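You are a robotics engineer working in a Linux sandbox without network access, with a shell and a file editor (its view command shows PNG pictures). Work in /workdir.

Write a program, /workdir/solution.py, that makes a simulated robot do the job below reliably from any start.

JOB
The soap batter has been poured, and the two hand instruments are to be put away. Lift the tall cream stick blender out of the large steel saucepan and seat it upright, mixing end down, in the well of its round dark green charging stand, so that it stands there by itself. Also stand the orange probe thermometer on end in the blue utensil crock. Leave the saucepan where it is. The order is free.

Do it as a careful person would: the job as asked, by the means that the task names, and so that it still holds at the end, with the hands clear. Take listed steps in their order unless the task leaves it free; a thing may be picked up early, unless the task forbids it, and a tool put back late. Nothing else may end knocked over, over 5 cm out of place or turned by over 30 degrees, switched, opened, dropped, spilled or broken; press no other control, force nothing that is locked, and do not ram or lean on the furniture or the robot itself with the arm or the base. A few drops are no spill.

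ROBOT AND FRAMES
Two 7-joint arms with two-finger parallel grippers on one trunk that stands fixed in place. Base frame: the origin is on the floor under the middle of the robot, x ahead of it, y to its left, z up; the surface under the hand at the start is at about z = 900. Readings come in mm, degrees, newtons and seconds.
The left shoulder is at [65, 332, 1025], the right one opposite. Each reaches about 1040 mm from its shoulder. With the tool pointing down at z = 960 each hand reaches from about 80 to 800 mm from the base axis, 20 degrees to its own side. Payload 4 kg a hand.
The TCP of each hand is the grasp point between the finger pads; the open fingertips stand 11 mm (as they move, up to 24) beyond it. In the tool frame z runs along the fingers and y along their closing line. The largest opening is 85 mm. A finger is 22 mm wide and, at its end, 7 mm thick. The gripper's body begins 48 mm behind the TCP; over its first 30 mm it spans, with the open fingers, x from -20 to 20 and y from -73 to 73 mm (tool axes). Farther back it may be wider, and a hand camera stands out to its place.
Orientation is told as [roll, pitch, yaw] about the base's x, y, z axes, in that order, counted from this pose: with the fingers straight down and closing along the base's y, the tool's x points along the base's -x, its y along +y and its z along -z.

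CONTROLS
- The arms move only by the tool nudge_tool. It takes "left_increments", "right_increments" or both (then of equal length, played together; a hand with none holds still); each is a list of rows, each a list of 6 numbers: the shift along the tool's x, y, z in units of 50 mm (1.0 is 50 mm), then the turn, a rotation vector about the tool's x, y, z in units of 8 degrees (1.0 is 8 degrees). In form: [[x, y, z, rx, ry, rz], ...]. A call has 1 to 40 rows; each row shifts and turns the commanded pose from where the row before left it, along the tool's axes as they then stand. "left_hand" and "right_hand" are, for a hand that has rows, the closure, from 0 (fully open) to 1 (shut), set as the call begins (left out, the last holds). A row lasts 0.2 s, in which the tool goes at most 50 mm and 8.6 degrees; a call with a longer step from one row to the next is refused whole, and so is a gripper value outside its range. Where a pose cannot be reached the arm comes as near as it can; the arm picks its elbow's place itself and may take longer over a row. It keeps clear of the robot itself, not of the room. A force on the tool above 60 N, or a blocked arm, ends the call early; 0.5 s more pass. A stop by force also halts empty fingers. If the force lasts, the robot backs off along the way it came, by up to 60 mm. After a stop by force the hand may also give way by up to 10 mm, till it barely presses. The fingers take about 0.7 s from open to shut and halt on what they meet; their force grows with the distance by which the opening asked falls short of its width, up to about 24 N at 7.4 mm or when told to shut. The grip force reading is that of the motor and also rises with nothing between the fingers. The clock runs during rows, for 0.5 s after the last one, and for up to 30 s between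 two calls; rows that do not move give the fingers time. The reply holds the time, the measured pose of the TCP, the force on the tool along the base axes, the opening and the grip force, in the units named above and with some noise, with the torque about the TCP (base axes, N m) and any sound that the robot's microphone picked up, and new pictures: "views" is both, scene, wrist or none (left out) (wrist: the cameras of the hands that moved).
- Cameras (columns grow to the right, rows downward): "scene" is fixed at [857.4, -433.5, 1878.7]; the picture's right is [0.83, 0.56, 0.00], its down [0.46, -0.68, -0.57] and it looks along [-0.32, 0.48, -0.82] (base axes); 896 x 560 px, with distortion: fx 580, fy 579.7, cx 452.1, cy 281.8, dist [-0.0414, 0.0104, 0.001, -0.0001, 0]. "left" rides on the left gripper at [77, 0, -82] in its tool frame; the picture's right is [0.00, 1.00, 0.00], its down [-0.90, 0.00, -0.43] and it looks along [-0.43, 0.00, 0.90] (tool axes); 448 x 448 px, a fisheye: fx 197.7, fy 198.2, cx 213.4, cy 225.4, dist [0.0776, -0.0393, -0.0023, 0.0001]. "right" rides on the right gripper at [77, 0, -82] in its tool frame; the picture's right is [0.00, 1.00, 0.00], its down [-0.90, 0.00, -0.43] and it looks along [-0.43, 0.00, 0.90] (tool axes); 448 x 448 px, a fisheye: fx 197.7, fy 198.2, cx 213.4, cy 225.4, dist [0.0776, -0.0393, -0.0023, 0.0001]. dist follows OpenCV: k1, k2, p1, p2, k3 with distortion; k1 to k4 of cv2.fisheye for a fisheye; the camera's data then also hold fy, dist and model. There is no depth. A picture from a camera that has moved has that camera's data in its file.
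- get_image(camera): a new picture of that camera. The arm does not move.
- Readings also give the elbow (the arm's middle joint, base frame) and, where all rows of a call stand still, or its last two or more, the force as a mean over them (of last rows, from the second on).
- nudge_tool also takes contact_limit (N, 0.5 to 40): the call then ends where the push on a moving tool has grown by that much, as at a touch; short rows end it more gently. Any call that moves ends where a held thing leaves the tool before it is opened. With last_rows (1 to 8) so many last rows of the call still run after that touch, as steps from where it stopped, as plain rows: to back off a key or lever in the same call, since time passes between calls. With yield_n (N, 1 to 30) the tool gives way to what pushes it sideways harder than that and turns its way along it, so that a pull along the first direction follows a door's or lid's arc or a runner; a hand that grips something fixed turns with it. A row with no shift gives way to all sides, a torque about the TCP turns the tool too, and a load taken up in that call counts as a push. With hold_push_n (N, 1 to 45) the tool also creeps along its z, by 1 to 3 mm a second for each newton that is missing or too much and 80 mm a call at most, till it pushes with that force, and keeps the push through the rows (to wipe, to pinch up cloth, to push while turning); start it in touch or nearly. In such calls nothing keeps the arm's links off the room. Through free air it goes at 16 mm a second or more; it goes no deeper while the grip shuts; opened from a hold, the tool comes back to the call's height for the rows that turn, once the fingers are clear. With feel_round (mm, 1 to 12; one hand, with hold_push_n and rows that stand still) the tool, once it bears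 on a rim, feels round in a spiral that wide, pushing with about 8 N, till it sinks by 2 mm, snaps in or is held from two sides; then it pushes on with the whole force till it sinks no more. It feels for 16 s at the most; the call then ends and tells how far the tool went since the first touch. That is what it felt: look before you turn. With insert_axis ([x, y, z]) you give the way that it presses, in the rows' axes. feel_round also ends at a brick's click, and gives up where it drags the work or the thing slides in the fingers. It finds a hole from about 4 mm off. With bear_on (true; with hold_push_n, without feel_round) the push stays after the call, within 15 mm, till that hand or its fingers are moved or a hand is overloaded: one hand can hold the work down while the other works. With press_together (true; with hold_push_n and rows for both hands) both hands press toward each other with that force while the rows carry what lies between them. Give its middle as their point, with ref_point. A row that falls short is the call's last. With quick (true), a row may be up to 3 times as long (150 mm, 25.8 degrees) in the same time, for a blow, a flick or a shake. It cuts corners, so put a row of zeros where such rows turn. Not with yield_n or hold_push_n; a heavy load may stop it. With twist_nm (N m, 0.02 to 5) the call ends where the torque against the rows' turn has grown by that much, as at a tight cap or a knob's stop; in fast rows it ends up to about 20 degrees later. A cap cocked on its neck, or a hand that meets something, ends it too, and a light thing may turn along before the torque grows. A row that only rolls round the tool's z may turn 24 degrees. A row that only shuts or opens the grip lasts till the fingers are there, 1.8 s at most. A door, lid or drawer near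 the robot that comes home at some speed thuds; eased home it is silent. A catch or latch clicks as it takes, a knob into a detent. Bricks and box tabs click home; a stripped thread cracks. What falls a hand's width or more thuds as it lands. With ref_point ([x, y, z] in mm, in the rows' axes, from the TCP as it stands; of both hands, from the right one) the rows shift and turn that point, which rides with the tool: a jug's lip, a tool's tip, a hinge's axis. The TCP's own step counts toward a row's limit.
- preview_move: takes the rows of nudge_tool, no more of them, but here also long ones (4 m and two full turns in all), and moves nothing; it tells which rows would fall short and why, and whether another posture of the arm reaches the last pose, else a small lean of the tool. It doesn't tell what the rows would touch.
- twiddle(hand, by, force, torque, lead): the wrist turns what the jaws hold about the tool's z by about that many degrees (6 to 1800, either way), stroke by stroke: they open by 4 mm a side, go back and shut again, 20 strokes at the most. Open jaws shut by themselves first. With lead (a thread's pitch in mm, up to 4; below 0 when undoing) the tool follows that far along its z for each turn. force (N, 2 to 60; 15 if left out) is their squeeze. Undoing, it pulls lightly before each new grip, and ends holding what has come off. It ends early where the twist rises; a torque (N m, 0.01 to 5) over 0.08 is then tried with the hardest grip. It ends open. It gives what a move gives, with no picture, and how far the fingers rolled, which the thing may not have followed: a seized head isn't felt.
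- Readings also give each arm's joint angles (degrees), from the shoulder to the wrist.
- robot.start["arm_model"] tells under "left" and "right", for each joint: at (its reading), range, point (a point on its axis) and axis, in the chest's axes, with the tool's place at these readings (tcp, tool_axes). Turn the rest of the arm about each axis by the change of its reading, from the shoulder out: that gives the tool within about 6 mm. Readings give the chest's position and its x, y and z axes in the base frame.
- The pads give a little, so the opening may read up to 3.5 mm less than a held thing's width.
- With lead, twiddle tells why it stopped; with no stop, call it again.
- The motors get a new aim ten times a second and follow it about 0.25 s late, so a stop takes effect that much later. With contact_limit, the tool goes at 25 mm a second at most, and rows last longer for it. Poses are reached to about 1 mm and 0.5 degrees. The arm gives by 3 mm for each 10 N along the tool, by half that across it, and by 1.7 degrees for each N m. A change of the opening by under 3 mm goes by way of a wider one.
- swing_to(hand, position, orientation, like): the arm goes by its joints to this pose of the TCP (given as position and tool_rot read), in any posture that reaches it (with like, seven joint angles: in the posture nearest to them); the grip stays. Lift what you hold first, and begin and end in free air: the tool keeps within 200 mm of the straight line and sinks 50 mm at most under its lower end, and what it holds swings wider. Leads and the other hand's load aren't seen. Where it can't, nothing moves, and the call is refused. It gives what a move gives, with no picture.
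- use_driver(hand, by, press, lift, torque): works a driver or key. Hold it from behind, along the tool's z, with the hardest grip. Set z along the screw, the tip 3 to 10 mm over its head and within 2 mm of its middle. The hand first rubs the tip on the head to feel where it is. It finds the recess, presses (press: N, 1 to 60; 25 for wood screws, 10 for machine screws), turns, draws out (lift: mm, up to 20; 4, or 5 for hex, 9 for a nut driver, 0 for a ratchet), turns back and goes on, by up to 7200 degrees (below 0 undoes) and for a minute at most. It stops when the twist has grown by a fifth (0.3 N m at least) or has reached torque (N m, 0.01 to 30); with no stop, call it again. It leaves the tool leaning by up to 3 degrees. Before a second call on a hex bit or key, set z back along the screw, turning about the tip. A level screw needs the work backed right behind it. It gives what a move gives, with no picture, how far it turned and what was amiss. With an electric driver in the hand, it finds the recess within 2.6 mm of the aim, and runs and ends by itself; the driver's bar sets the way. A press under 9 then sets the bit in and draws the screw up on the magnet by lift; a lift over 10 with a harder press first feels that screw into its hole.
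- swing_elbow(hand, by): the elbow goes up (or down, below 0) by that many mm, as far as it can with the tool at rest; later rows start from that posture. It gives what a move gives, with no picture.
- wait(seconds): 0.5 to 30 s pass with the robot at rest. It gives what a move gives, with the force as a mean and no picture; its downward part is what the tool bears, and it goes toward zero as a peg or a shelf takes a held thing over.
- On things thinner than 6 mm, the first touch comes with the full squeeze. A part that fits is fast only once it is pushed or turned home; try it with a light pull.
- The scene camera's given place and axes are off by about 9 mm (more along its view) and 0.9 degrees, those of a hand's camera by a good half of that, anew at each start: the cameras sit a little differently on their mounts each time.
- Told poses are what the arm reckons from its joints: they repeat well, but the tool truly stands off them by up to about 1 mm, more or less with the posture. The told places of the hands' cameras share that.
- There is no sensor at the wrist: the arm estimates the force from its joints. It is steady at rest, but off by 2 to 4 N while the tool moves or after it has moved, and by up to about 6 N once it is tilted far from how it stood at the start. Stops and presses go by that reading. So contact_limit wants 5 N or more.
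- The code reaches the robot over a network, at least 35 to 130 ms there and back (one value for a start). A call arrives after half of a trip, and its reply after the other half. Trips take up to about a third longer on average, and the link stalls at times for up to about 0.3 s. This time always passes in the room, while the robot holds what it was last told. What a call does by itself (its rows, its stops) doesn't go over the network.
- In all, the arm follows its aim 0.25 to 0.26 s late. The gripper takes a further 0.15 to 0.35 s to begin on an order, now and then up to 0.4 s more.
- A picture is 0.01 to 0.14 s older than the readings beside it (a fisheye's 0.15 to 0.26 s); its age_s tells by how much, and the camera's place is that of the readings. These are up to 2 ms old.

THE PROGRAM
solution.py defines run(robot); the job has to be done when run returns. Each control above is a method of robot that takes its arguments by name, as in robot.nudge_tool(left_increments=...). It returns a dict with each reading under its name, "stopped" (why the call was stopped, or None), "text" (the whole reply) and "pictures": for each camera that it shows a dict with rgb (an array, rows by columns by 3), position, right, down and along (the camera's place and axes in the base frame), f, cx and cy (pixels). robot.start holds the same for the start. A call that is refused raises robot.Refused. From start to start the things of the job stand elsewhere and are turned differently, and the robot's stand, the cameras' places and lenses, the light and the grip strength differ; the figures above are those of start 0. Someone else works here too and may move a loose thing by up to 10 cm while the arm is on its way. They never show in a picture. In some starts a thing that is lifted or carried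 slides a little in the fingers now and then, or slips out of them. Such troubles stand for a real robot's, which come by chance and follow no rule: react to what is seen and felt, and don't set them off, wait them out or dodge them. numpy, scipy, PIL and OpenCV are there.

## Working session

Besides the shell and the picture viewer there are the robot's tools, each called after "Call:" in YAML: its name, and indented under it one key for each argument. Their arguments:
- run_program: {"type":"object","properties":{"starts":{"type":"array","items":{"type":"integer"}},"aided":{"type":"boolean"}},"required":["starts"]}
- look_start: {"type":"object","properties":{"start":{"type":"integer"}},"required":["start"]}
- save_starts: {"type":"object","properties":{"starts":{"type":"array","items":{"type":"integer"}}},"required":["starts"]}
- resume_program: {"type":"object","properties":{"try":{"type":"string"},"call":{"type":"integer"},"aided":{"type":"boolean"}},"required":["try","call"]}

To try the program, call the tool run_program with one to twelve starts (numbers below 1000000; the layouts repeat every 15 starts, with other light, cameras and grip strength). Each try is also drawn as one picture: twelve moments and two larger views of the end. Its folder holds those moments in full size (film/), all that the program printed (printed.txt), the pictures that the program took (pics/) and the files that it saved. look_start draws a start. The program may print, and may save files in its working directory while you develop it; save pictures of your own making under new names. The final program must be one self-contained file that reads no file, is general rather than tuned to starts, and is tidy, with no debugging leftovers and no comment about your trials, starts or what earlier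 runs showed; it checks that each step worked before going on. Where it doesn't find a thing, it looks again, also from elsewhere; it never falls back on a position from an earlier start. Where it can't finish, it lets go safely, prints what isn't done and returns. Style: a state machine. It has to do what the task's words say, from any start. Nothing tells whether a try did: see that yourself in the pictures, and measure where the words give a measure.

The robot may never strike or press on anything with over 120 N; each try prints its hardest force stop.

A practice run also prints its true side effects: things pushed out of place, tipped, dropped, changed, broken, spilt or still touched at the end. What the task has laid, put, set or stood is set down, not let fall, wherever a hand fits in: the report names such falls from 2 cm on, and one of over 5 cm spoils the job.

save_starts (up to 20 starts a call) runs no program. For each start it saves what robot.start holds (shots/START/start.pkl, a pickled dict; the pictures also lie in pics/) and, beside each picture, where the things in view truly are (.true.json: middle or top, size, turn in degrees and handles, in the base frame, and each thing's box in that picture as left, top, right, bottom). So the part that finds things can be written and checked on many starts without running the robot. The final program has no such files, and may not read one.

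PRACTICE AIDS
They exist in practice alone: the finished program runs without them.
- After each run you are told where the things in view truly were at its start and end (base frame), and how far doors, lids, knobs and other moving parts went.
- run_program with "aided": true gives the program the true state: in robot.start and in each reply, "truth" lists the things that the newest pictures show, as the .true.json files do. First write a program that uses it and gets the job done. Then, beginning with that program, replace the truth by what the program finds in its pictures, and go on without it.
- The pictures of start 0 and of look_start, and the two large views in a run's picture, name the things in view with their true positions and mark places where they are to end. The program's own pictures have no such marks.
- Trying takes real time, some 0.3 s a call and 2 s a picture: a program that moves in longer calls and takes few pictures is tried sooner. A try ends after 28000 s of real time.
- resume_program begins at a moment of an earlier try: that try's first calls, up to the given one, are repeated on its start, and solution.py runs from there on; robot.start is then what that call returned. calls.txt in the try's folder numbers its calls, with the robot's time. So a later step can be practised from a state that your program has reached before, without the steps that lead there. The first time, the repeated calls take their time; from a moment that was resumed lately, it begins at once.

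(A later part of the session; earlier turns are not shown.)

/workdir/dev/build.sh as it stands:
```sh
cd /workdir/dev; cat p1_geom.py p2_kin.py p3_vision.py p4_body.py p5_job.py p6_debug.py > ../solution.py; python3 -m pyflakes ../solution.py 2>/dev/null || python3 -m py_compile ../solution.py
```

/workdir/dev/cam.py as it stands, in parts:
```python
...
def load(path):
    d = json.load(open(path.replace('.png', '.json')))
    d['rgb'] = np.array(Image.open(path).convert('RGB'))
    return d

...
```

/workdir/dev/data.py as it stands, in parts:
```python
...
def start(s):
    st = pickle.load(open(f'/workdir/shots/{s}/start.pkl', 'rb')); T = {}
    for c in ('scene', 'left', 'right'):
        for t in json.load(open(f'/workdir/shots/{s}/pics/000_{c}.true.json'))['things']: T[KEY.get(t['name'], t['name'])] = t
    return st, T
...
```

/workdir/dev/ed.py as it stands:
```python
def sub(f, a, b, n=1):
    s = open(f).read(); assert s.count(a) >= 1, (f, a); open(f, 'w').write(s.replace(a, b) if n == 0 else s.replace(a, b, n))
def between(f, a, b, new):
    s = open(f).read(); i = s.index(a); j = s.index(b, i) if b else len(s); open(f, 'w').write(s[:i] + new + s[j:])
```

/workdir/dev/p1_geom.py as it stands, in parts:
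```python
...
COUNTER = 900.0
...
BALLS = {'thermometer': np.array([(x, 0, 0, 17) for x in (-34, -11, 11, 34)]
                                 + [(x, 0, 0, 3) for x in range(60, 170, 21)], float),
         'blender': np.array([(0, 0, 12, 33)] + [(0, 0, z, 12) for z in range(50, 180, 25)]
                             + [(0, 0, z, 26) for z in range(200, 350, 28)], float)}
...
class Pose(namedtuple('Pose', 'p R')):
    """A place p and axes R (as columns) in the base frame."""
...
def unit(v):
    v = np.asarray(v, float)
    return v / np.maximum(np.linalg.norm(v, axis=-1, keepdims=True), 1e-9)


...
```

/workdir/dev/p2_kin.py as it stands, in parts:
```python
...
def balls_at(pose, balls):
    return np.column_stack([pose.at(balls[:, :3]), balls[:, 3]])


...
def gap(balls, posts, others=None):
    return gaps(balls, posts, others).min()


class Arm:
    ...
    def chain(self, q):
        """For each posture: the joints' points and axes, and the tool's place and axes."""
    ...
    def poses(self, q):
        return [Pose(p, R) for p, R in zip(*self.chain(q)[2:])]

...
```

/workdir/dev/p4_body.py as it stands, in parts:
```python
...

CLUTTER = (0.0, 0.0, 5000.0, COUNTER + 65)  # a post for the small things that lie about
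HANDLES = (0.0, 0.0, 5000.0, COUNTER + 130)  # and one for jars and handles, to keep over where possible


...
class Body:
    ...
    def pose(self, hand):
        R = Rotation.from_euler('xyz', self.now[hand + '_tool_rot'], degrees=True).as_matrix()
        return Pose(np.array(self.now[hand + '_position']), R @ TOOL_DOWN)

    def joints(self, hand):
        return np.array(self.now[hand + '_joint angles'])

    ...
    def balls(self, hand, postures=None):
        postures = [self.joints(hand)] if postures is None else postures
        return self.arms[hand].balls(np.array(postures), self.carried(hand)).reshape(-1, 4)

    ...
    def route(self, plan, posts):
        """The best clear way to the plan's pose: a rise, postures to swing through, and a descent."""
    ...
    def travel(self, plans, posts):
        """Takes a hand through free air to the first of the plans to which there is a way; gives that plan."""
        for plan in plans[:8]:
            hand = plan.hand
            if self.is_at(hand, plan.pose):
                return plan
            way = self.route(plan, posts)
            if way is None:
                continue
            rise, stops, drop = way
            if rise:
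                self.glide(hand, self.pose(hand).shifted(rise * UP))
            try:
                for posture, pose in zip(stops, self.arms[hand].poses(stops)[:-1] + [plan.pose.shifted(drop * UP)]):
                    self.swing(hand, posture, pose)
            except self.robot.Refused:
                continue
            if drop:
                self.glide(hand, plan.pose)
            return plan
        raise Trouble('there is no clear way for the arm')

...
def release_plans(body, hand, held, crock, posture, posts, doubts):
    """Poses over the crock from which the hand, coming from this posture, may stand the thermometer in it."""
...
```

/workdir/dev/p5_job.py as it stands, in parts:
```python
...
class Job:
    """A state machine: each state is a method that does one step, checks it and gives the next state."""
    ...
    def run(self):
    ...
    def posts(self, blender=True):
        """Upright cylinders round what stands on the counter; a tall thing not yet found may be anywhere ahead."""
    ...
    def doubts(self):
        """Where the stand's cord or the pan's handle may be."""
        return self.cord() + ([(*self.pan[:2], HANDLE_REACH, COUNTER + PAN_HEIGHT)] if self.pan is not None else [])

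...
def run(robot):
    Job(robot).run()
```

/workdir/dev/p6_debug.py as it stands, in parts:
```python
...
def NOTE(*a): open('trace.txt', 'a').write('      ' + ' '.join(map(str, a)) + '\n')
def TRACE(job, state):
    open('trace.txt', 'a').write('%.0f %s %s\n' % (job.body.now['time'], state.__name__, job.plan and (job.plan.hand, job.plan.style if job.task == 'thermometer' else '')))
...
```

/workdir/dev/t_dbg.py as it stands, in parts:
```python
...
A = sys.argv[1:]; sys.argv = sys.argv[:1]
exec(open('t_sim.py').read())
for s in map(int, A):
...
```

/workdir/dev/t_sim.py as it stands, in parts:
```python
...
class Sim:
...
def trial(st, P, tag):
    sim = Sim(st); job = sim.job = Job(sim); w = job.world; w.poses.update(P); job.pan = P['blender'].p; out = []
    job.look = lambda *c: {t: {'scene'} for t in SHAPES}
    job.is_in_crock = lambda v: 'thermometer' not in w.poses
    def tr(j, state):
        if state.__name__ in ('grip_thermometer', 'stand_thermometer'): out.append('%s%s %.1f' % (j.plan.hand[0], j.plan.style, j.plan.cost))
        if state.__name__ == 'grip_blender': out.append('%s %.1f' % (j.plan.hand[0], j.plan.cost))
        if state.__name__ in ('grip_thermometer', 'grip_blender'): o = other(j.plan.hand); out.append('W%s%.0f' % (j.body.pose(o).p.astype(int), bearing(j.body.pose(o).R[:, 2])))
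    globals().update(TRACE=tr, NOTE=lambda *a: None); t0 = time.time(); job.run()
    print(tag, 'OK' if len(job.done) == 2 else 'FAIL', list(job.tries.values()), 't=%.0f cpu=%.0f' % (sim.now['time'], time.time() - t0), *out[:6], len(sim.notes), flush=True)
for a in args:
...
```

```bash
cd /workdir/dev; python3 - <<'E'
from ed import *
sub('p4_body.py', '''CLUTTER = (0.0, 0.0, 5000.0, COUNTER + 65)  # a post for the small things that lie about
HANDLES = (0.0, 0.0, 5000.0, COUNTER + 130)  # and one for jars and handles, to keep over where possible
''', '''CLUTTER = (0.0, 0.0, 5000.0, COUNTER + 65)  # a post for the small things that lie about
HANDLES = (5300.0, 0.0, 5000.0, COUNTER + 130)  # and one for jars and handles, to keep over where possible
''')
sub('t_sim.py', "globals().update(TRACE=tr, NOTE=lambda *a: None); t0 = time.time(); job.run()", "msgs = []; import builtins; globals().update(TRACE=tr, NOTE=lambda *a: None, print=lambda *a: msgs.append(' '.join(a))); t0 = time.time(); job.run(); globals()['print'] = builtins.print; out = out[:6] + sorted(set(msgs))")
sub('t_sim.py', "*out[:6], len", "*out, len")
E
cat > dry.sh <<'E'
cd /workdir/dev; sh build.sh; x=$1
(python3 t_sim.py $(for i in 0 1 2 3 4 5 6 7; do echo $i$x; done) > /tmp/a.txt 2>&1 &  python3 t_sim.py $(for i in 8 9 10 11 12 13 14; do echo $i$x; done) > /tmp/b.txt 2>&1; wait); cat /tmp/a.txt /tmp/b.txt
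E
sh dry.sh
```

```text
0 OK [1, 1] t=83 cpu=5 r(10, -1, 0) 4.3 W[ 373  315 1134]-77 r(100, -4.5) 2.1 l 0.2 W[ 509 -254 1146]54 7
1 OK [1, 1] t=87 cpu=5 r(0, 1, 0) 4.9 W[ 480  160 1282]-83 r(80, -4.5) 2.6 l 0.2 W[ 541 -352 1142]38 9
2 OK [1, 1] t=81 cpu=8 r(10, -1, 0) 2.1 W[ 600  237 1256]-50 r(20, -4.5) 1.5 l 0.5 W[ 404 -250 1244]39 8
3 OK [1, 1] t=88 cpu=7 r(30, 1, 0) 3.3 W[ 467  301 1153]-59 r(0, 4.5) 1.2 l 0.6 W[ 474 -314 1155]57 11
4 OK [1, 1] t=97 cpu=6 r(0, -1, 0) 3.9 W[ 595  372 1172]-67 r(40, -4.5) 1.3 l 0.2 W[ 627 -316 1204]63 12
5 OK [1, 1] t=87 cpu=6 r(30, 1, 0) 2.1 W[ 441  578 1147]-45 r(20, 4.5) 1.4 l 0.2 W[ 453 -261 1148]54 11
6 OK [1, 1] t=87 cpu=6 r(30, 1, 0) 3.4 W[ 456  271 1142]-82 r(0, 4.5) 1.3 l 0.6 W[ 439 -289 1152]71 10
7 OK [1, 1] t=90 cpu=6 r(30, 1, 0) 3.4 W[ 373  244 1123]-70 r(100, 4.5) 1.0 l 0.2 W[ 522 -345 1161]46 11
8 OK [1, 1] t=89 cpu=6 r(10, 1, 0) 4.2 W[ 533  184 1250]-62 r(80, -4.5) 1.9 l 0.4 W[ 494 -358 1179]43 10
9 OK [1, 1] t=80 cpu=6 r(20, -1, 0) 3.9 W[ 347  558 1163]-29 r(60, 4.5) 1.5 l 0.5 W[ 490 -298 1245]27 7
10 OK [1, 1] t=80 cpu=8 r(20, -1, 0) 2.6 W[ 504  336 1125]-65 r(40, 4.5) 0.8 l 0.2 W[ 469 -253 1216]43 9
11 OK [1, 1] t=101 cpu=7 r(0, -1, 0) 2.6 W[ 579  235 1137]-70 r(40, -4.5) 1.3 l 0.2 W[ 522 -345 1161]46 12
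12 OK [1, 1] t=86 cpu=6 l(40, 1, 0) 4.2 W[ 254 -183 1506]37 l(0, -4.5) 1.5 l 0.2 W[ 429 -444 1221]22 9
13 OK [1, 1] t=83 cpu=6 r(30, 1, 0) 2.0 W[ 451  286 1259]-58 r(340, 4.5) 1.3 l 0.2 W[ 565 -371 1260]53 10
14 OK [1, 1] t=83 cpu=7 r(0, -1, 0) 2.2 W[ 506  459 1118]-71 r(40, -4.5) 1.4 l 0.5 W[ 453 -261 1148]54 10
```

Call:
run_program:
  starts: [0,1,5]
  aided: true

```text
start 0: the program ran to its end; ended at 138 s after 84 calls; force stops 0; side effects: none; picture: runs/008_start0/film.png
truly, at the start (base frame, mm): cordless stick blender middle [812.0, 372.0, 1085.0], turned -7.0 degrees; blender's charging stand middle [675.0, -57.0, 920.0], turned -90.0 degrees; probe thermometer middle [486.0, -283.0, 909.0], turned -2.0 degrees; utensil crock middle [461.0, 102.0, 980.0], turned 175.0 degrees; saucepan of soap batter middle [743.0, 391.0, 963.0], turned -7.0 degrees; thermometer's on/off key middle [575.0, -286.0, 917.0], slid to -0.0 (shut 0.0, open 2.0)
truly, at the end (base frame, mm): cordless stick blender middle [675.0, -57.0, 1092.0], turned -42.0 degrees; blender's charging stand middle [675.0, -57.0, 920.0], turned -90.0 degrees; probe thermometer middle [467.0, 64.0, 1016.0], turned -85.0 degrees; utensil crock middle [461.0, 102.0, 980.0], turned 175.0 degrees; saucepan of soap batter middle [743.0, 391.0, 963.0], turned -7.0 degrees; blender's run key middle [675.0, -57.0, 1272.0], slid to -0.0 (shut 0.0, open 2.0); blender's charging stand cord middle [736.0, -158.0, 938.0]; blender's charging stand plug middle [829.0, -210.0, 921.0], turned -90.0 degrees
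truly, parts that move: thermometer's on/off key slides from 0 (shut) to 2 (open) mm: -0 at the start, -0 to -0 on the way, -0 at the end; blender's run key slides from 0 (shut) to 2 (open) mm: -0 at the start, -0 to -0 on the way, -0 at the end

start 1: the program ran to its end; ended at 113 s after 91 calls; force stops 0; side effects: none; picture: runs/008_start1/film.png
truly, at the start (base frame, mm): cordless stick blender middle [800.0, 285.0, 1085.0], turned -51.0 degrees; blender's charging stand middle [775.0, -107.0, 920.0], turned -90.0 degrees; probe thermometer middle [633.0, -284.0, 909.0], turned -40.0 degrees; utensil crock middle [549.0, -7.0, 980.0], turned -127.0 degrees; saucepan of soap batter middle [764.0, 346.0, 963.0], turned -51.0 degrees
truly, at the end (base frame, mm): cordless stick blender middle [800.0, 285.0, 1085.0], turned -51.0 degrees; blender's charging stand middle [775.0, -107.0, 920.0], turned -90.0 degrees; probe thermometer middle [520.0, 17.0, 1016.0], turned 150.0 degrees; utensil crock middle [549.0, -7.0, 980.0], turned -127.0 degrees; saucepan of soap batter middle [764.0, 346.0, 963.0], turned -51.0 degrees; thermometer's on/off key middle [506.0, 27.0, 1103.0], slid to -0.0 (shut 0.0, open 2.0); blender's run key middle [800.0, 285.0, 1265.0], slid to -0.0 (shut 0.0, open 2.0)
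truly, parts that move: blender's run key slides from 0 (shut) to 2 (open) mm: -0 at the start, -0 to -0 on the way, -0 at the end; thermometer's on/off key slides from 0 (shut) to 2 (open) mm: -0 at the start, -0 to -0 on the way, -0 at the end
reach_blender: there is no clear way for the arm
reach_blender: there is no clear way for the arm
reach_blender: there is no clear way for the arm
reach_blender: there is no clear way for the arm
reach_blender: there is no clear way for the arm
reach_blender: there is no clear way for the arm
reach_blender: there is no clear way for the arm
reach_blender: there is no clear way for the arm
Not done: the blender is not seated in its stand

start 5: the program ran to its end; ended at 132 s after 86 calls; force stops 0; side effects: none; picture: runs/008_start5/film.png
truly, at the start (base frame, mm): cordless stick blender middle [825.0, 265.0, 1085.0], turned -90.0 degrees; blender's charging stand middle [675.0, -107.0, 920.0], turned -90.0 degrees; probe thermometer middle [713.0, -316.0, 909.0], turned -112.0 degrees; utensil crock middle [513.0, 208.0, 980.0], turned -107.0 degrees; saucepan of soap batter middle [835.0, 335.0, 963.0], turned -90.0 degrees
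truly, at the end (base frame, mm): cordless stick blender middle [675.0, -107.0, 1092.0], turned -120.0 degrees; blender's charging stand middle [675.0, -107.0, 920.0], turned -90.0 degrees; probe thermometer middle [552.0, 209.0, 1016.0], turned 0.0 degrees; utensil crock middle [513.0, 208.0, 980.0], turned -107.0 degrees; saucepan of soap batter middle [835.0, 335.0, 963.0], turned -90.0 degrees; blender's run key middle [675.0, -107.0, 1272.0], slid to -0.0 (shut 0.0, open 2.0); blender's charging stand cord middle [736.0, -208.0, 938.0]; blender's charging stand plug middle [829.0, -260.0, 921.0], turned -90.0 degrees
truly, parts that move: thermometer's on/off key slides from 0 (shut) to 2 (open) mm: -0 at the start, -0 to -0 on the way, -0 at the end; blender's run key slides from 0 (shut) to 2 (open) mm: -0 at the start, -0 to -0 on the way, -0 at the end
```

```bash
cd /workdir/runs; cut -c1-230 008_start0/trace.txt; echo; cut -c1-230 008_start1/trace.txt | head -40
```

```text
0 take_stock None
      look 1 stE[4 1 0] crE[3 1 0] blE[1 4 2] thE[ 5 -1  0] | RESTART stand scene q0.94 chi0 st:s 0.94/1 st:r 0.82/3 RESTART crock right q0.77 chi3 cr:r 0.77/1 cr:s 0.67/5 cr:l 0.57/1 RESTART blender scene q0.77 chi1 bl:s 0.77/0 R
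1 reach_thermometer None
24 grip_thermometer ('right', (10, -1, 0))
      look 25 stE[-1 -1  0] crE[-2  0  0] blE[-2  1  2] thE[-1 -1  0] | st:s 0.90/3 cr:s 0.67/2 bl:s 0.77/0 th:r 1.06/5
      look 30 stE[-1 -1  0] crE[-2  0  0] blE[-2  1  2] thE[-1 -1  0] | th:r 1.01/1
      look 33 stE[-1 -1  0] crE[-2  0  0] blE[-2  1  2] thE[-1 -1  0] | th:r 0.97/0
37 lift_thermometer ('right', (10, -1, 0))
      look 40 stE[-1  0  0] crE[-2  0  0] blE[-2  1  2] thE[ 0 -2  2] | st:r 0.88/1 th:r 0.76/0
40 carry_thermometer ('right', (10, -1, 0))
51 stand_thermometer ('right', (100, -4.5))
      look 52 stE[-1 -1  0] crE[-2  0  0] blE[-1  1  0] thE[ 1 -2  1] | st:s 0.89/3 cr:s 0.70/2 cr:l 0.54/2 bl:s 0.78/0 bl:r 0.75/1 th:r 0.86/0 th:s 0.54/1
      look 58 stE[-1 -1  0] crE[-1 -1  0] blE[-1  1 -1] thE[ 0 -2  0] | st:l 0.31/4 cr:l 0.51/2 bl:r 0.70/0 th:l 1.00/0 th:r 0.76/1
      look 64 stE[-2 -2  0] crE[-1 -1  0] blE[-2  0 -1] thE[0 0 1] | st:l 0.32/4 cr:l 0.57/1 bl:r 0.78/1 th:l 0.83/2 th:r 0.70/1
      tip True [-0.5 -0.6  1.4]
68 release ('right', (100, -4.5))
73 take_stock ('right', (100, -4.5))
      look 74 stE[-2 -2  0] crE[-1 -1  0] blE[-2  0 -1] | st:s 0.93/3 st:l 0.32/3 cr:r 0.69/2 cr:s 0.64/2 cr:l 0.56/1 bl:s 0.77/0 bl:r 0.74/3
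74 reach_blender ('right', '')
94 grip_blender ('left', '')
      look 95 stE[-2 -2  0] crE[-1 -1  0] blE[-2 -1  0] | st:s 0.89/1 cr:s 0.61/2 bl:s 0.80/0 bl:l 0.61/3
      look 99 stE[-2 -1  0] crE[-1 -1  0] blE[-2 -1  0] | bl:l 0.59/2
      look 102 stE[-2 -1  0] crE[-1 -1  0] blE[-2 -1  0] | bl:l 0.81/0
106 lift_blender ('left', '')
      look 110 stE[-2 -1  0] crE[-1 -1  0] blE[-2 -1  0] | st:r 0.90/1 st:s 0.80/0 cr:r 0.82/3 cr:s 0.69/2 bl:l 0.77/0 bl:s 0.63/2 bl:r 0.50/2
110 carry_blender ('left', '')
118 seat_blender ('left', '')
      look 119 stE[-2 -1  0] crE[-1 -1  0] blE[-2  0  0] | st:r 0.90/1 st:s 0.83/2 cr:r 0.82/3 cr:s 0.66/2 bl:r 0.66/0 bl:s 0.62/5
      off [-0.9 -1.9 55.1] 0.2994397965309109
      look 124 stE[-2 -1  0] crE[-1  0  0] blE[-1 -1  0] | st:s 0.91/5 st:r 0.76/1 cr:r 0.82/2 bl:r 0.69/1 bl:s 0.54/2
      off [-0.3  0.7 -0.2] 0.07589291409935656
      look 130 stE[-2 -1  0] crE[-1  0  0] blE[-2 -1  0] | st:s 0.83/0 st:r 0.70/0 cr:r 0.82/2 cr:s 0.78/2 bl:r 0.66/0 bl:s 0.53/1
      seat True [-0.1  0.4  0. ]
130 release ('left', '')
136 take_stock ('left', '')
      look 137 stE[-2 -1  0] crE[-1  0  1] blE[-1 -1  1] | st:s 0.80/0 st:r 0.68/0 cr:r 0.82/2 cr:s 0.69/2 bl:r 0.83/0 bl:s 0.69/2 bl:l 0.67/1

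0 take_stock None
      look 1 stE[5 1 0] crE[3 0 0] blE[5 1 2] thE[ 3  0 -1] | RESTART stand right q0.85 chi0 st:r 0.85/1 st:s 0.74/4 st:l 0.48/2 RESTART crock left q0.81 chi2 cr:l 0.81/1 cr:r 0.73/2 cr:s 0.57/1 RESTART blender scene q0.81 chi1 bl
1 reach_thermometer None
15 grip_thermometer ('right', (0, 1, 0))
      look 16 stE[3 1 0] crE[3 1 0] blE[4 1 1] thE[ 2  1 -1] | st:r 0.85/2 bl:s 0.80/1 th:r 1.11/1 th:s 0.82/0
      look 21 stE[3 1 0] crE[2 1 0] blE[4 1 1] thE[ 2  1 -1] | th:r 1.06/0
      look 24 stE[3 1 0] crE[2 1 0] blE[4 1 1] thE[2 1 0] | th:r 1.09/1
28 lift_thermometer ('right', (0, 1, 0))
      look 32 stE[3 1 0] crE[2 1 0] blE[4 1 1] thE[ 2  1 -2] | th:r 0.79/0
32 carry_thermometer ('right', (0, 1, 0))
53 stand_thermometer ('right', (320, -4.5))
      look 54 stE[1 0 0] crE[ 1 -1  0] blE[ 2 -1  0] thE[ 1 -2  0] | st:l 0.79/6 st:s 0.76/1 cr:l 0.75/1 cr:s 0.63/0 bl:s 0.79/1 th:s 0.82/1 th:l 0.79/5 th:r 0.58/1
      look 60 stE[1 0 0] crE[ 1 -1  0] blE[ 2 -1  0] thE[ 0 -2 -1] | st:l 0.85/2 cr:l 0.77/0 th:r 0.56/0 th:l 0.50/3
      look 65 stE[0 1 0] crE[0 0 0] blE[2 0 0] thE[-1  1  3] | st:l 0.83/2 cr:l 0.83/0 cr:r 0.38/4 th:r 0.36/4 th:l 0.36/23
      tip True [-0.4 -0.3  2.8]
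70 release ('right', (320, -4.5))
75 take_stock ('right', (320, -4.5))
      look 76 stE[0 0 0] crE[ 0 -1  0] blE[0 0 0] | st:l 0.84/2 st:s 0.75/1 cr:l 0.76/0 cr:r 0.64/5 cr:s 0.62/0 bl:s 0.81/1 bl:r 0.40/1
76 reach_blender ('right', '')
76 recover ('right', '')
82 take_stock ('right', '')
      look 83 stE[-1  0  0] crE[ 0 -1  1] blE[ 0 -1  0] | st:l 0.84/2 st:s 0.74/1 cr:l 0.78/0 cr:r 0.67/5 cr:s 0.62/0 bl:s 0.81/1 bl:r 0.35/0
83 reach_blender ('right', '')
83 recover ('right', '')
86 take_stock ('right', '')
      look 87 stE[-1  0  0] crE[ 0 -1  1] blE[ 0 -1 -1] | st:l 0.87/2 st:s 0.76/1 cr:l 0.78/0 cr:r 0.69/3 cr:s 0.54/0 bl:s 0.81/1 bl:r 0.37/0
87 reach_blender ('right', '')
87 recover ('right', '')
90 take_stock ('right', '')
      look 91 stE[-1  0  0] crE[-1 -2  1] blE[ 0 -1 -1] | st:l 0.87/2 st:s 0.76/1 cr:l 0.78/0 cr:r 0.71/3 cr:s 0.54/0 bl:s 0.80/1 bl:r 0.35/0
91 reach_blender ('right', '')
91 recover ('right', '')
94 take_stock ('right', '')
      look 96 stE[-1  0  0] crE[-1 -2  1] blE[ 0 -1 -1] | st:l 0.87/2 st:s 0.77/1 cr:l 0.78/0 cr:r 0.73/3 cr:s 0.60/0 bl:s 0.81/1 bl:r 0.37/0
96 reach_blender ('right', '')
96 recover ('right', '')
99 take_stock ('right', '')
      look 100 stE[-1  0  0] crE[-1 -2  1] blE[-1 -1 -1] | st:l 0.85/3 st:s 0.75/1 cr:l 0.79/0 cr:r 0.70/2 cr:s 0.59/0 bl:s 0.80/1 bl:r 0.37/0
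100 reach_blender ('right', '')
100 recover ('right', '')
```

View /workdir/runs/008_start0/film.png

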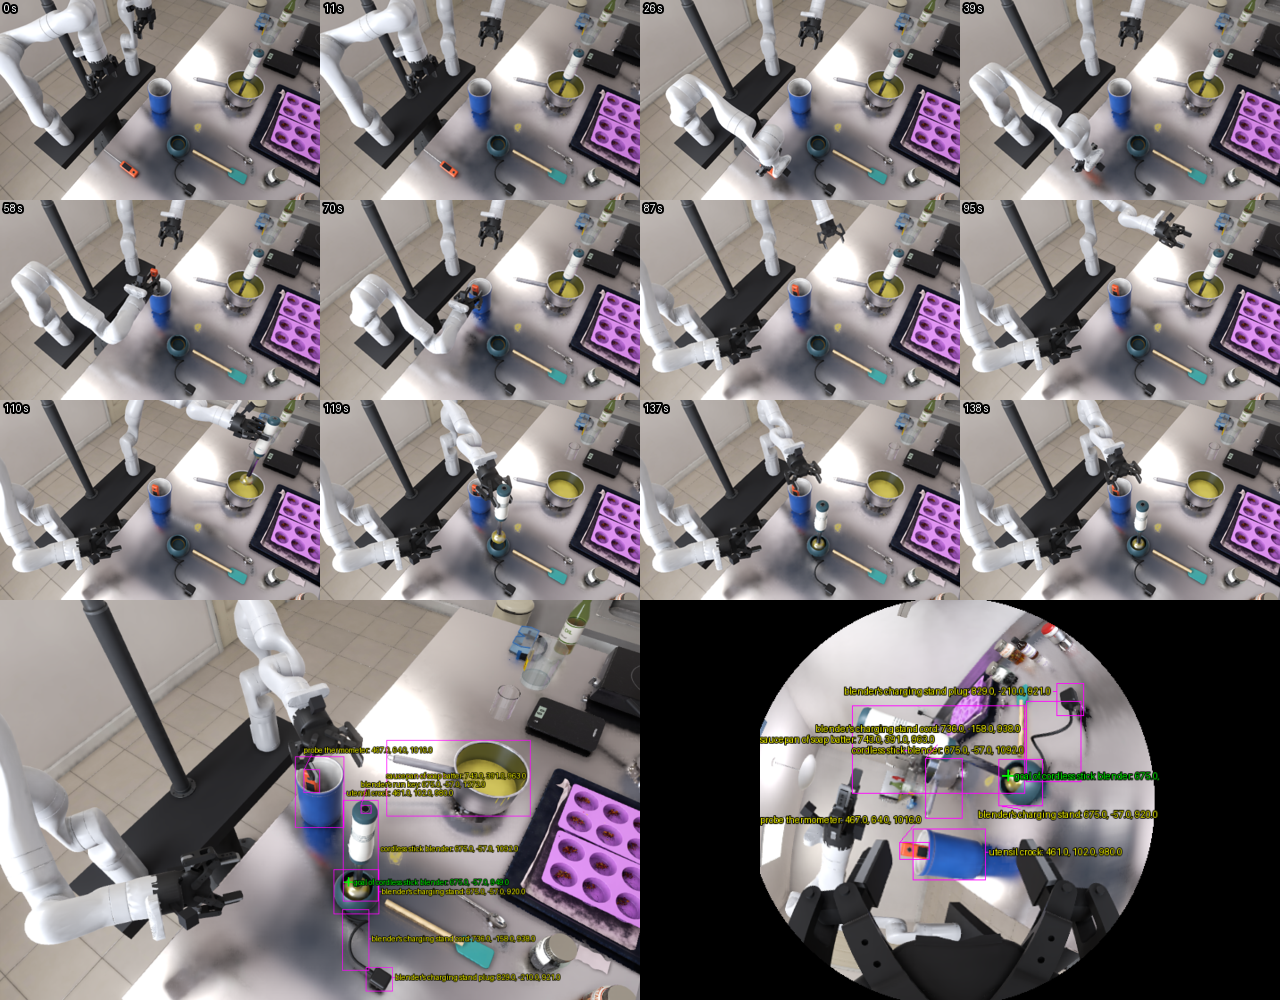

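View /workdir/runs/008_start1/film.png

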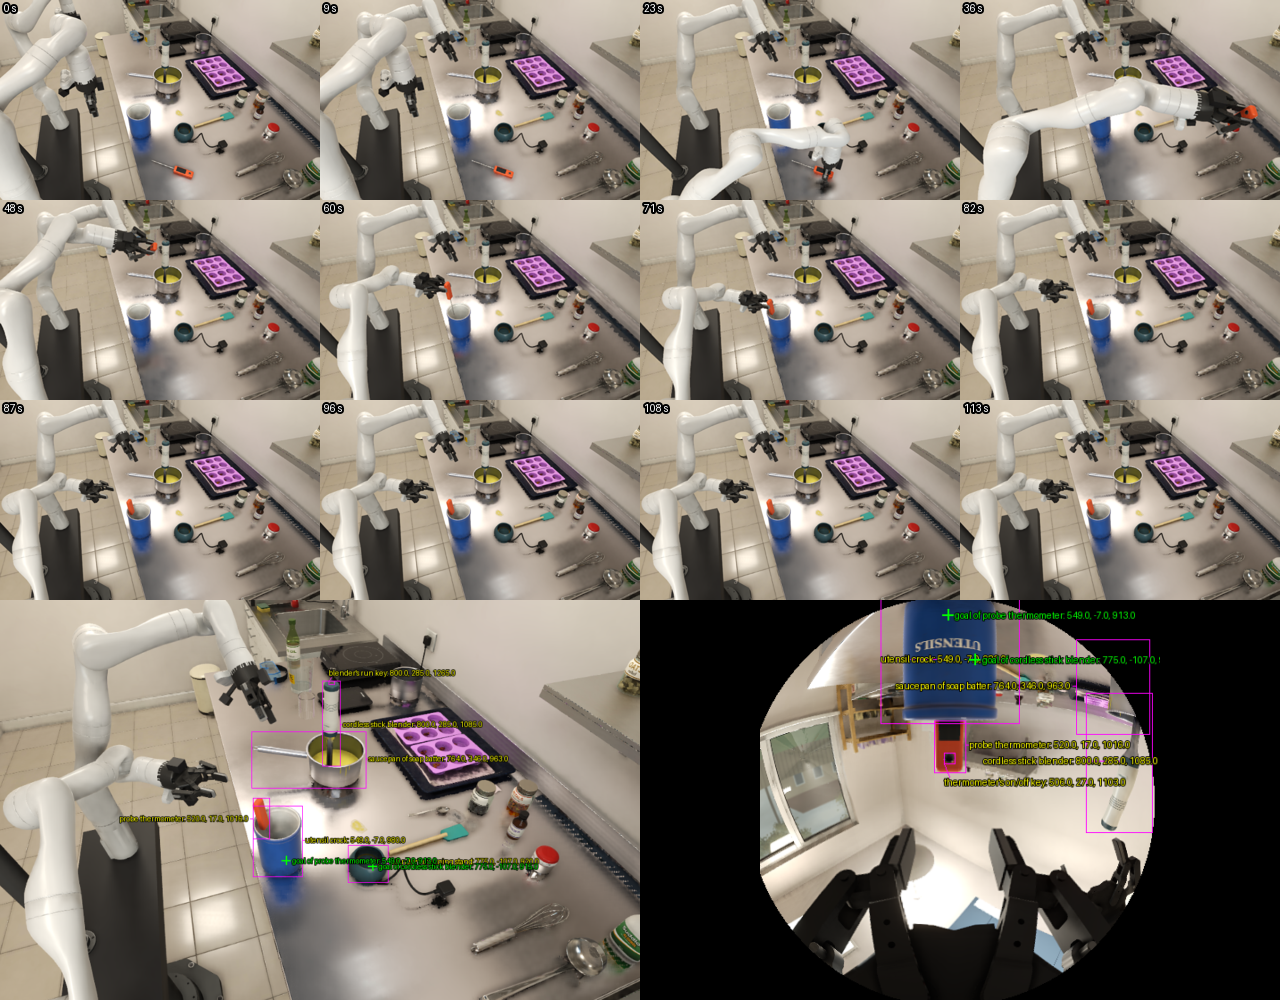

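```bash
cd /workdir/runs; cut -c1-200 008_start1/calls.txt | sed -n 1,60p | grep -v -e get_image -e wait; python3 - <<'E'
import pickle
L=pickle.load(open('008_start1/log.pkl','rb'))
for e in L[:10]:
    n=e['now']; print(round(n['time']), n['right_position'], n['right_joint angles'], n['left_position'], n['left_joint angles'])
E
```

```text
5 8.7 s swing_to
6 10.9 s nudge_tool
7 13.5 s swing_to
8 15.0 s nudge_tool
12 19.7 s nudge_tool
15 22.8 s nudge_tool
18 26.4 s nudge_tool
20 31.0 s nudge_tool
23 36.5 s swing_to
24 41.9 s swing_to
25 45.2 s swing_to
26 48.4 s swing_to
27 51.4 s swing_to
28 52.8 s nudge_tool
33 58.5 s nudge_tool
37 64.3 s nudge_tool
41 70.5 s nudge_tool
42 72.9 s nudge_tool
43 75.3 s nudge_tool
1 [362.8, -99.6, 1250.7] [35.5, 12.7, -2.4, 53.9, 0.6, 113.4, 142.4] [305.6, 579.0, 1250.8] [-39.6, 8.0, 7.7, 59.9, -1.2, 112.4, -133.2]
16 [691.6, -331.7, 1011.0] [-0.1, 49.0, 0.7, 37.3, -0.5, 93.6, 140.2] [592.5, 224.1, 1225.0] [-13.9, 22.4, -0.5, 63.9, -46.9, 88.9, -149.7]
21 [691.7, -331.7, 953.4] [-0.2, 49.4, 0.2, 47.2, -0.2, 83.4, 139.6] [592.5, 224.1, 1224.9] [-13.9, 22.4, -0.5, 63.9, -46.9, 88.9, -149.7]
24 [692.1, -330.9, 925.1] [-0.3, 50.2, -0.2, 50.6, 0.1, 79.1, 139.9] [592.5, 224.1, 1224.9] [-13.9, 22.4, -0.5, 63.9, -46.9, 88.9, -149.7]
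32 [738.4, -371.0, 1032.6] [-1.0, 53.3, 1.5, 25.1, 3.9, 95.3, 142.1] [592.5, 224.1, 1224.9] [-13.9, 22.4, -0.5, 63.9, -46.9, 88.9, -149.7]
54 [503.3, 31.7, 1273.0] [74.1, 44.0, 9.8, 59.9, 83.2, 106.0, 77.2] [592.5, 224.1, 1224.9] [-13.9, 22.4, -0.5, 63.9, -46.9, 88.9, -149.7]
60 [501.9, 33.5, 1202.7] [74.1, 46.8, 8.4, 66.7, 79.9, 104.9, 66.8] [592.5, 224.1, 1224.9] [-13.9, 22.4, -0.5, 63.9, -46.9, 88.9, -149.7]
65 [501.7, 33.1, 1111.9] [72.9, 52.9, 5.9, 71.7, 77.3, 104.1, 55.3] [592.5, 224.1, 1224.9] [-13.9, 22.4, -0.5, 63.9, -46.9, 88.9, -149.7]
76 [416.4, 102.5, 1135.0] [88.6, 58.2, 22.1, 58.8, 65.9, 107.0, 66.0] [592.5, 224.1, 1225.0] [-13.9, 22.3, -0.5, 63.9, -46.9, 88.9, -149.7]
83 [416.4, 102.5, 1135.1] [88.6, 58.2, 22.1, 58.8, 65.9, 107.0, 66.0] [592.5, 224.1, 1224.9] [-13.9, 22.4, -0.5, 63.9, -46.9, 88.9, -149.7]
```

```bash
cd /workdir/dev; cat > t_at.py <<'E'
"""job_at(run dir, index of look): a Job in the logged state, with a kinematic robot."""
import sys
A = sys.argv[1:]; sys.argv = sys.argv[:1]
exec(open('t_sim.py').read())
def job_at(d, i, task, done=()):
    e = pickle.load(open('/workdir/runs/%s/log.pkl' % d, 'rb'))[i]; st = dict(data.start(0)[0]); st.update(e['now'])
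    sim = Sim(st); job = sim.job = Job(sim); w = job.world
    w.poses = {k: Pose(*v) for k, v in e['poses'].items()}; w.holders = e['holders']; job.task = task; job.done = set(done)
    first = pickle.load(open('/workdir/runs/%s/log.pkl' % d, 'rb'))
    job.pan = next(x['poses']['blender'][0] for x in first if 'blender' in x['poses'])
    for t, h in w.holders.items():
        if h: job.body.loads[h] = balls_at(w.poses[t], BALLS[t])
    return job
E
cat > /tmp/q.py <<'E'
exec(open('t_at.py').read())
job = job_at('008_start1', 4, 'thermometer'); b = job.body
pl = release_plans(b, 'right', job.world.poses['thermometer'], job.world.pose('crock'), b.joints('right'), job.posts(), job.doubts())
for p in pl[:8]: print(round(p.cost,1), p.style, p.posture, b.route(p, job.posts()) is not None, gap(b.balls('right', [p.posture]), [], b.balls('left')))
job = job_at('008_start1', 8, 'blender', ['thermometer']); b = job.body
print(gap(b.balls('right'), [], b.balls('left')), [gap(b.balls('right'), [p]) for p in job.posts() + [CLUTTER]])
E
python3 /tmp/q.py; grep -n -i -E "refus|fall|short" ../runs/008_start1/calls.txt | head
```

```text
Traceback (most recent call last):
  File "/tmp/q.py", line 1, in <module>
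    exec(open('t_at.py').read())
    ~~~~^^^^^^^^^^^^^^^^^^^^^^^^
  File "<string>", line 4, in <module>
  File "<string>", line 2, in <module>
ModuleNotFoundError: No module named 'data'
```

```bash
cd /workdir/dev; PYTHONPATH=. python3 /tmp/q.py; sed -n 22,30p ../runs/008_start1/calls.txt
```

```text
22 32.3 s get_image
23 36.5 s swing_to
24 41.9 s swing_to
25 45.2 s swing_to
26 48.4 s swing_to
27 51.4 s swing_to
28 52.8 s nudge_tool
29 53.9 s wait
30 54.0 s get_imageTraceback (most recent call last):
  File "/tmp/q.py", line 1, in <module>
    exec(open('t_at.py').read())
    ~~~~^^^^^^^^^^^^^^^^^^^^^^^^
  File "<string>", line 4, in <module>
  File "<string>", line 4, in <module>
  File "<string>", line 6, in <module>
ModuleNotFoundError: No module named 'cv2'
```

```bash
cd /workdir/dev; python3 - < /tmp/q.py
```

```text
2.6 (80, -4.5) [ -4.8  22.4   1.2  98.1  84.4 -88.7 120.6] True 213.87477628179425
3.6 (100, -4.5) [ -7.   38.7  -5.1  70.1 -86.3 102.6 -71.8] True 212.52838872986058
3.8 (340, -4.5) [  71.6   27.1   -1.    90.5  -87.4  -94.  -117.6] True 136.407595630941
4.5 (0, -4.5) [  68.1   12.    -1.2  113.5  -74.4  -75.6 -128.3] True 173.80289310667908
4.5 (320, -4.5) [ 73.4  43.8   8.1  60.   84.1 106.5  76.9] True 62.253722177393826
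5.3 (60, -4.5) [  0.6   7.6   0.6 119.   68.  -68.9 131.7] True 210.96108560375325
-19.084926753486684 [np.float64(272.52985302594413), np.float64(384.972633734181), np.float64(78.43523366062504), np.float64(351.29340857981083), np.float64(59.710155956201106)]
```

```bash
cd /workdir/dev; python3 - <<'E'
from ed import *
sub('p4_body.py', '''            except self.robot.Refused:
                continue''', '''            except self.robot.Refused as e:
                NOTE('REFUSED', e, self.joints(hand), posture)
                continue''')
E
sh build.sh; cat > /tmp/q.py <<'E'
exec(open('t_at.py').read())
job = job_at('008_start1', 4, 'thermometer'); b = job.body; arm = b.arms['right']
pl = release_plans(b, 'right', job.world.poses['thermometer'], job.world.pose('crock'), b.joints('right'), job.posts(), job.doubts())
rise, stops, drop = b.route(pl[0], job.posts()); print(rise, stops, drop)
q0 = b.joints('right')
for q in stops:
    P = arm.chain(np.linspace(q0, q, 20))[2]; d = unit(P[-1] - P[0]); t = np.clip((P - P[0]) @ d, 0, np.linalg.norm(P[-1] - P[0]))
    print(np.linalg.norm(P - P[0] - t[:, None] * d, axis=1).max(), min(P[0, 2], P[-1, 2]) - P[:, 2].min(), P[-1]); q0 = q
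E
python3 - < /tmp/q.py
```

```text
0 [[ -2.3  29.1   1.4  44.2  30.7  34.  134.9]
 [ -3.5  18.8   1.3  68.6  57.6 -27.4 127.8]
 [ -4.8  22.4   1.2  98.1  84.4 -88.7 120.6]] 0
56.05532619081762 0.0 [ 848.3 -460.6 1413.8]
47.9511004652147 0.0 [ 789.3 -265.4 1524.4]
57.747237262178025 0.0 [ 542.2  -67.2 1273.6]
```

Call:
run_program:
  starts: [1]
  aided: true

```text
start 1: the program ran to its end; ended at 257 s after 158 calls; force stops 0; side effects: none; picture: runs/009_start1/film.png
truly, at the start (base frame, mm): cordless stick blender middle [800.0, 285.0, 1085.0], turned -51.0 degrees; blender's charging stand middle [775.0, -107.0, 920.0], turned -90.0 degrees; probe thermometer middle [633.0, -284.0, 909.0], turned -40.0 degrees; utensil crock middle [549.0, -7.0, 980.0], turned -127.0 degrees; saucepan of soap batter middle [764.0, 346.0, 963.0], turned -51.0 degrees
truly, at the end (base frame, mm): cordless stick blender middle [804.0, 287.0, 1085.0], turned -49.0 degrees; blender's charging stand middle [775.0, -107.0, 920.0], turned -90.0 degrees; probe thermometer middle [554.0, -46.0, 1016.0], turned -77.0 degrees; utensil crock middle [549.0, -7.0, 980.0], turned -127.0 degrees; saucepan of soap batter middle [764.0, 346.0, 963.0], turned -51.0 degrees; blender's run key middle [804.0, 287.0, 1265.0], slid to -0.0 (shut 0.0, open 2.0); thermometer's on/off key middle [557.0, -60.0, 1104.0], slid to -0.0 (shut 0.0, open 2.0); blender's charging stand cord middle [836.0, -208.0, 938.0]
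truly, parts that move: blender's run key slides from 0 (shut) to 2 (open) mm: -0 at the start, -0 to -0 on the way, -0 at the end; thermometer's on/off key slides from 0 (shut) to 2 (open) mm: -0 at the start, -0 to -0 on the way, -0 at the end
lift_thermometer: the right hand did not get to its goal (stopped in row 9 (right hand): the held thing left the tool; the commanded pose is now the measured one)
lift_thermometer: the right hand did not get to its goal (stopped in row 9 (right hand): the held thing left the tool; the commanded pose is now the measured one)
carry_blender: there is no clear way to carry it
carry_blender: there is no clear way to carry it
carry_blender: there is no clear way to carry it
carry_blender: there is no clear way to carry it
carry_blender: there is no clear way to carry it
carry_blender: there is no clear way to carry it
carry_blender: there is no clear way to carry it
carry_blender: there is no clear way to carry it
put_back: there is no clear way to carry it
Not done: the blender is not seated in its stand
```

```bash
cd /workdir/runs; cut -c1-260 009_start1/trace.txt | head -70
```

```text
0 take_stock None
      look 1 stE[5 1 0] crE[3 0 0] blE[5 1 2] thE[ 3  0 -1] | RESTART stand right q0.83 chi0 st:r 0.83/1 st:s 0.74/4 st:l 0.51/2 RESTART crock left q0.81 chi2 cr:l 0.81/1 cr:r 0.73/2 cr:s 0.57/2 RESTART blender scene q0.81 chi2 bl:s 0.81/2 RESTART thermometer 
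1 reach_thermometer None
14 grip_thermometer ('right', (0, 1, 0))
      look 15 stE[4 2 0] crE[3 1 0] blE[4 1 1] thE[ 2  1 -1] | st:r 0.89/1 bl:s 0.80/1 th:r 1.12/1 th:s 0.82/1
      look 20 stE[3 2 0] crE[3 1 0] blE[4 1 1] thE[ 2  1 -1] | th:r 1.01/0
      look 23 stE[3 1 0] crE[2 1 0] blE[4 1 1] thE[2 1 0] | th:r 1.13/1
27 lift_thermometer ('right', (0, 1, 0))
29 recover ('right', (0, 1, 0))
39 take_stock ('right', (0, 1, 0))
      look 40 stE[1 0 0] crE[ 0 -1  0] blE[1 0 1] thE[ 1 -1  0] | st:l 0.78/6 st:r 0.70/4 cr:l 0.75/4 bl:s 0.79/2 RESTART thermometer right q0.96 chi2 th:r 0.96/1 th:s 0.87/1
40 reach_thermometer ('right', (0, 1, 0))
53 grip_thermometer ('right', (0, 1, 0))
      look 54 stE[1 0 0] crE[ 0 -1  0] blE[ 1 -1  1] thE[ 0 -1  0] | st:r 0.94/1 bl:s 0.79/1 th:r 1.15/1 th:s 0.97/0
      look 59 stE[1 0 0] crE[ 0 -1  0] blE[ 1 -1  1] thE[0 0 0] | th:r 1.13/1
      look 62 stE[1 0 0] crE[ 0 -1  0] blE[ 1 -1  0] thE[0 0 0] | th:r 1.12/1
66 lift_thermometer ('right', (0, 1, 0))
68 recover ('right', (0, 1, 0))
79 take_stock ('right', (0, 1, 0))
      look 80 stE[ 0 -1  0] crE[ 0 -1  0] blE[ 0 -2  1] thE[ 0  0 -1] | st:l 0.84/3 st:r 0.78/2 cr:l 0.75/0 bl:s 0.75/1 RESTART thermometer right q1.07 chi1 th:r 1.07/1 th:s 0.85/1
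80 reach_thermometer ('right', (0, 1, 0))
102 grip_thermometer ('right', (0, -1, 0))
      look 103 stE[0 0 0] crE[-1 -1  0] blE[ 0 -2  0] thE[ 0  0 -1] | st:r 0.54/2 bl:s 0.81/1 th:r 1.07/3 th:s 0.75/0
      look 108 stE[ 0 -1  0] crE[-1 -2  0] blE[-1 -1  0] thE[ 0  1 -1] | st:r 0.78/8 th:r 0.99/3
      look 111 stE[ 0 -1  0] crE[-1 -1  0] blE[-1 -1  0] thE[ 0  1 -1] | th:r 0.99/2
114 lift_thermometer ('right', (0, -1, 0))
      look 119 stE[ 0 -1  0] crE[-1 -1  0] blE[ 0 -1  0] thE[ 0  0 -1] | st:r 0.69/1 th:r 0.67/1
119 carry_thermometer ('right', (0, -1, 0))
      REFUSED it found no way there; nothing moved [ -2.4  29.    3.6  43.6  29.   34.6 -45.9] [ -4.6  18.1   0.9  67.9  58.7 -26.  -53.9]
      REFUSED it found no way there; nothing moved [ -2.4  29.    3.6  43.6  29.   34.6 -45.9] [ 33.6  17.9   1.6  74.3 -26.  -18.7  10.2]
      REFUSED it found no way there; nothing moved [ -2.4  29.    3.6  43.6  29.   34.6 -45.9] [  0.    1.6   0.2 110.6  76.4 -63.1 -64.3]
      REFUSED it found no way there; nothing moved [ -2.4  29.    3.6  43.6  29.   34.6 -45.9] [ 35.2  26.2   1.9  63.  -30.2 -29.1  14.1]
136 stand_thermometer ('right', (100, -4.5))
      look 137 stE[ 0 -1  1] crE[-1 -2  0] blE[ 0 -1  0] thE[ 1 -1  0] | st:l 0.83/4 cr:l 0.78/1 cr:s 0.76/0 bl:s 0.81/1 bl:r 0.69/1 th:l 0.73/1 th:r 0.70/1 th:s 0.54/2
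      look 142 stE[-1 -1  1] crE[ 0 -2  0] blE[0 0 0] thE[ 0 -1  0] | st:l 0.83/2 cr:l 0.78/0 bl:r 0.64/1 th:l 1.00/2 th:r 0.69/2
      look 148 stE[-1 -1  1] crE[ 0 -2  0] blE[ 1 -1  0] thE[0 0 1] | st:l 0.83/1 cr:l 0.78/1 bl:r 0.60/2 th:r 0.65/0 th:l 0.61/1
      tip True [-0.9  0.4  0.9]
152 release ('right', (100, -4.5))
157 take_stock ('right', (100, -4.5))
      look 158 stE[ 0 -1  1] crE[ 0 -1  0] blE[ 1 -1  0] | st:l 0.82/1 st:s 0.31/3 cr:l 0.78/1 cr:r 0.48/1 cr:s 0.45/1 bl:s 0.80/1 bl:r 0.59/0
158 reach_blender ('right', '')
174 grip_blender ('left', '')
      look 176 stE[-1 -1  1] crE[ 0 -2  0] blE[ 0 -1  0] | st:s 0.71/2 cr:s 0.53/1 bl:s 0.80/1 bl:l 0.62/1
      look 180 stE[-1 -1  1] crE[ 0 -2  0] blE[ 0 -1  0] | bl:l 0.57/1
      look 183 stE[-1 -1  1] crE[ 0 -2  0] blE[ 0 -1  0] | bl:l 0.83/1
187 lift_blender ('left', '')
      look 191 stE[-1 -1  1] crE[ 0 -2  0] blE[0 0 0] | st:r 0.83/2 st:s 0.74/1 cr:r 0.76/2 cr:s 0.61/1 RESTART blender left q0.87 chi78 bl:l 0.87/0 bl:s 0.59/1 bl:r 0.54/2
191 carry_blender ('left', '')
191 recover ('left', '')
      look 199 stE[-1 -1  1] crE[ 0 -1  0] blE[0 0 0] | st:r 0.82/2 st:s 0.77/1 cr:r 0.76/1 cr:s 0.59/0 bl:l 1.00/0 bl:s 0.63/1 bl:r 0.44/2
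199 carry_blender ('left', '')
199 recover ('left', '')
      look 204 stE[-1 -1  1] crE[ 0 -1  0] blE[0 0 0] | st:r 0.83/2 st:s 0.78/2 cr:r 0.75/1 cr:s 0.51/0 bl:l 1.00/0 bl:s 0.66/1 bl:r 0.44/2
204 carry_blender ('left', '')
204 recover ('left', '')
      look 210 stE[-1 -1  1] crE[ 0 -1  0] blE[0 0 0] | st:r 0.82/1 st:s 0.74/1 cr:r 0.76/1 cr:s 0.57/0 bl:l 1.00/0 bl:s 0.66/1 bl:r 0.40/1
210 carry_blender ('left', '')
210 recover ('left', '')
      look 217 stE[-1 -1  1] crE[ 0 -1  0] blE[0 0 0] | st:r 0.81/1 st:s 0.78/1 cr:r 0.76/1 cr:s 0.60/0 bl:l 1.00/0 bl:s 0.66/1 bl:r 0.44/1
217 carry_blender ('left', '')
217 recover ('left', '')
      look 224 stE[-1 -1  1] crE[ 0 -1  0] blE[0 0 0] | st:r 0.83/1 st:s 0.78/2 cr:r 0.76/1 cr:s 0.58/0 bl:l 1.00/0 bl:s 0.66/1 bl:r 0.40/2
224 carry_blender ('left', '')
224 recover ('left', '')
      look 231 stE[-1  0  1] crE[ 0 -1  0] blE[0 0 0] | st:r 0.83/1 st:s 0.78/1 cr:r 0.76/1 cr:s 0.59/0 bl:l 1.00/0 bl:s 0.66/1 bl:r 0.44/2
231 carry_blender ('left', '')
231 recover ('left', '')
      look 237 stE[-1  0  1] crE[ 0 -1  0] blE[0 0 0] | st:r 0.82/1 st:s 0.79/1 cr:r 0.76/1 cr:s 0.56/0 bl:l 1.00/0 bl:s 0.66/1 bl:r 0.59/0
237 carry_blender ('left', '')
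237 recover ('left', '')
```

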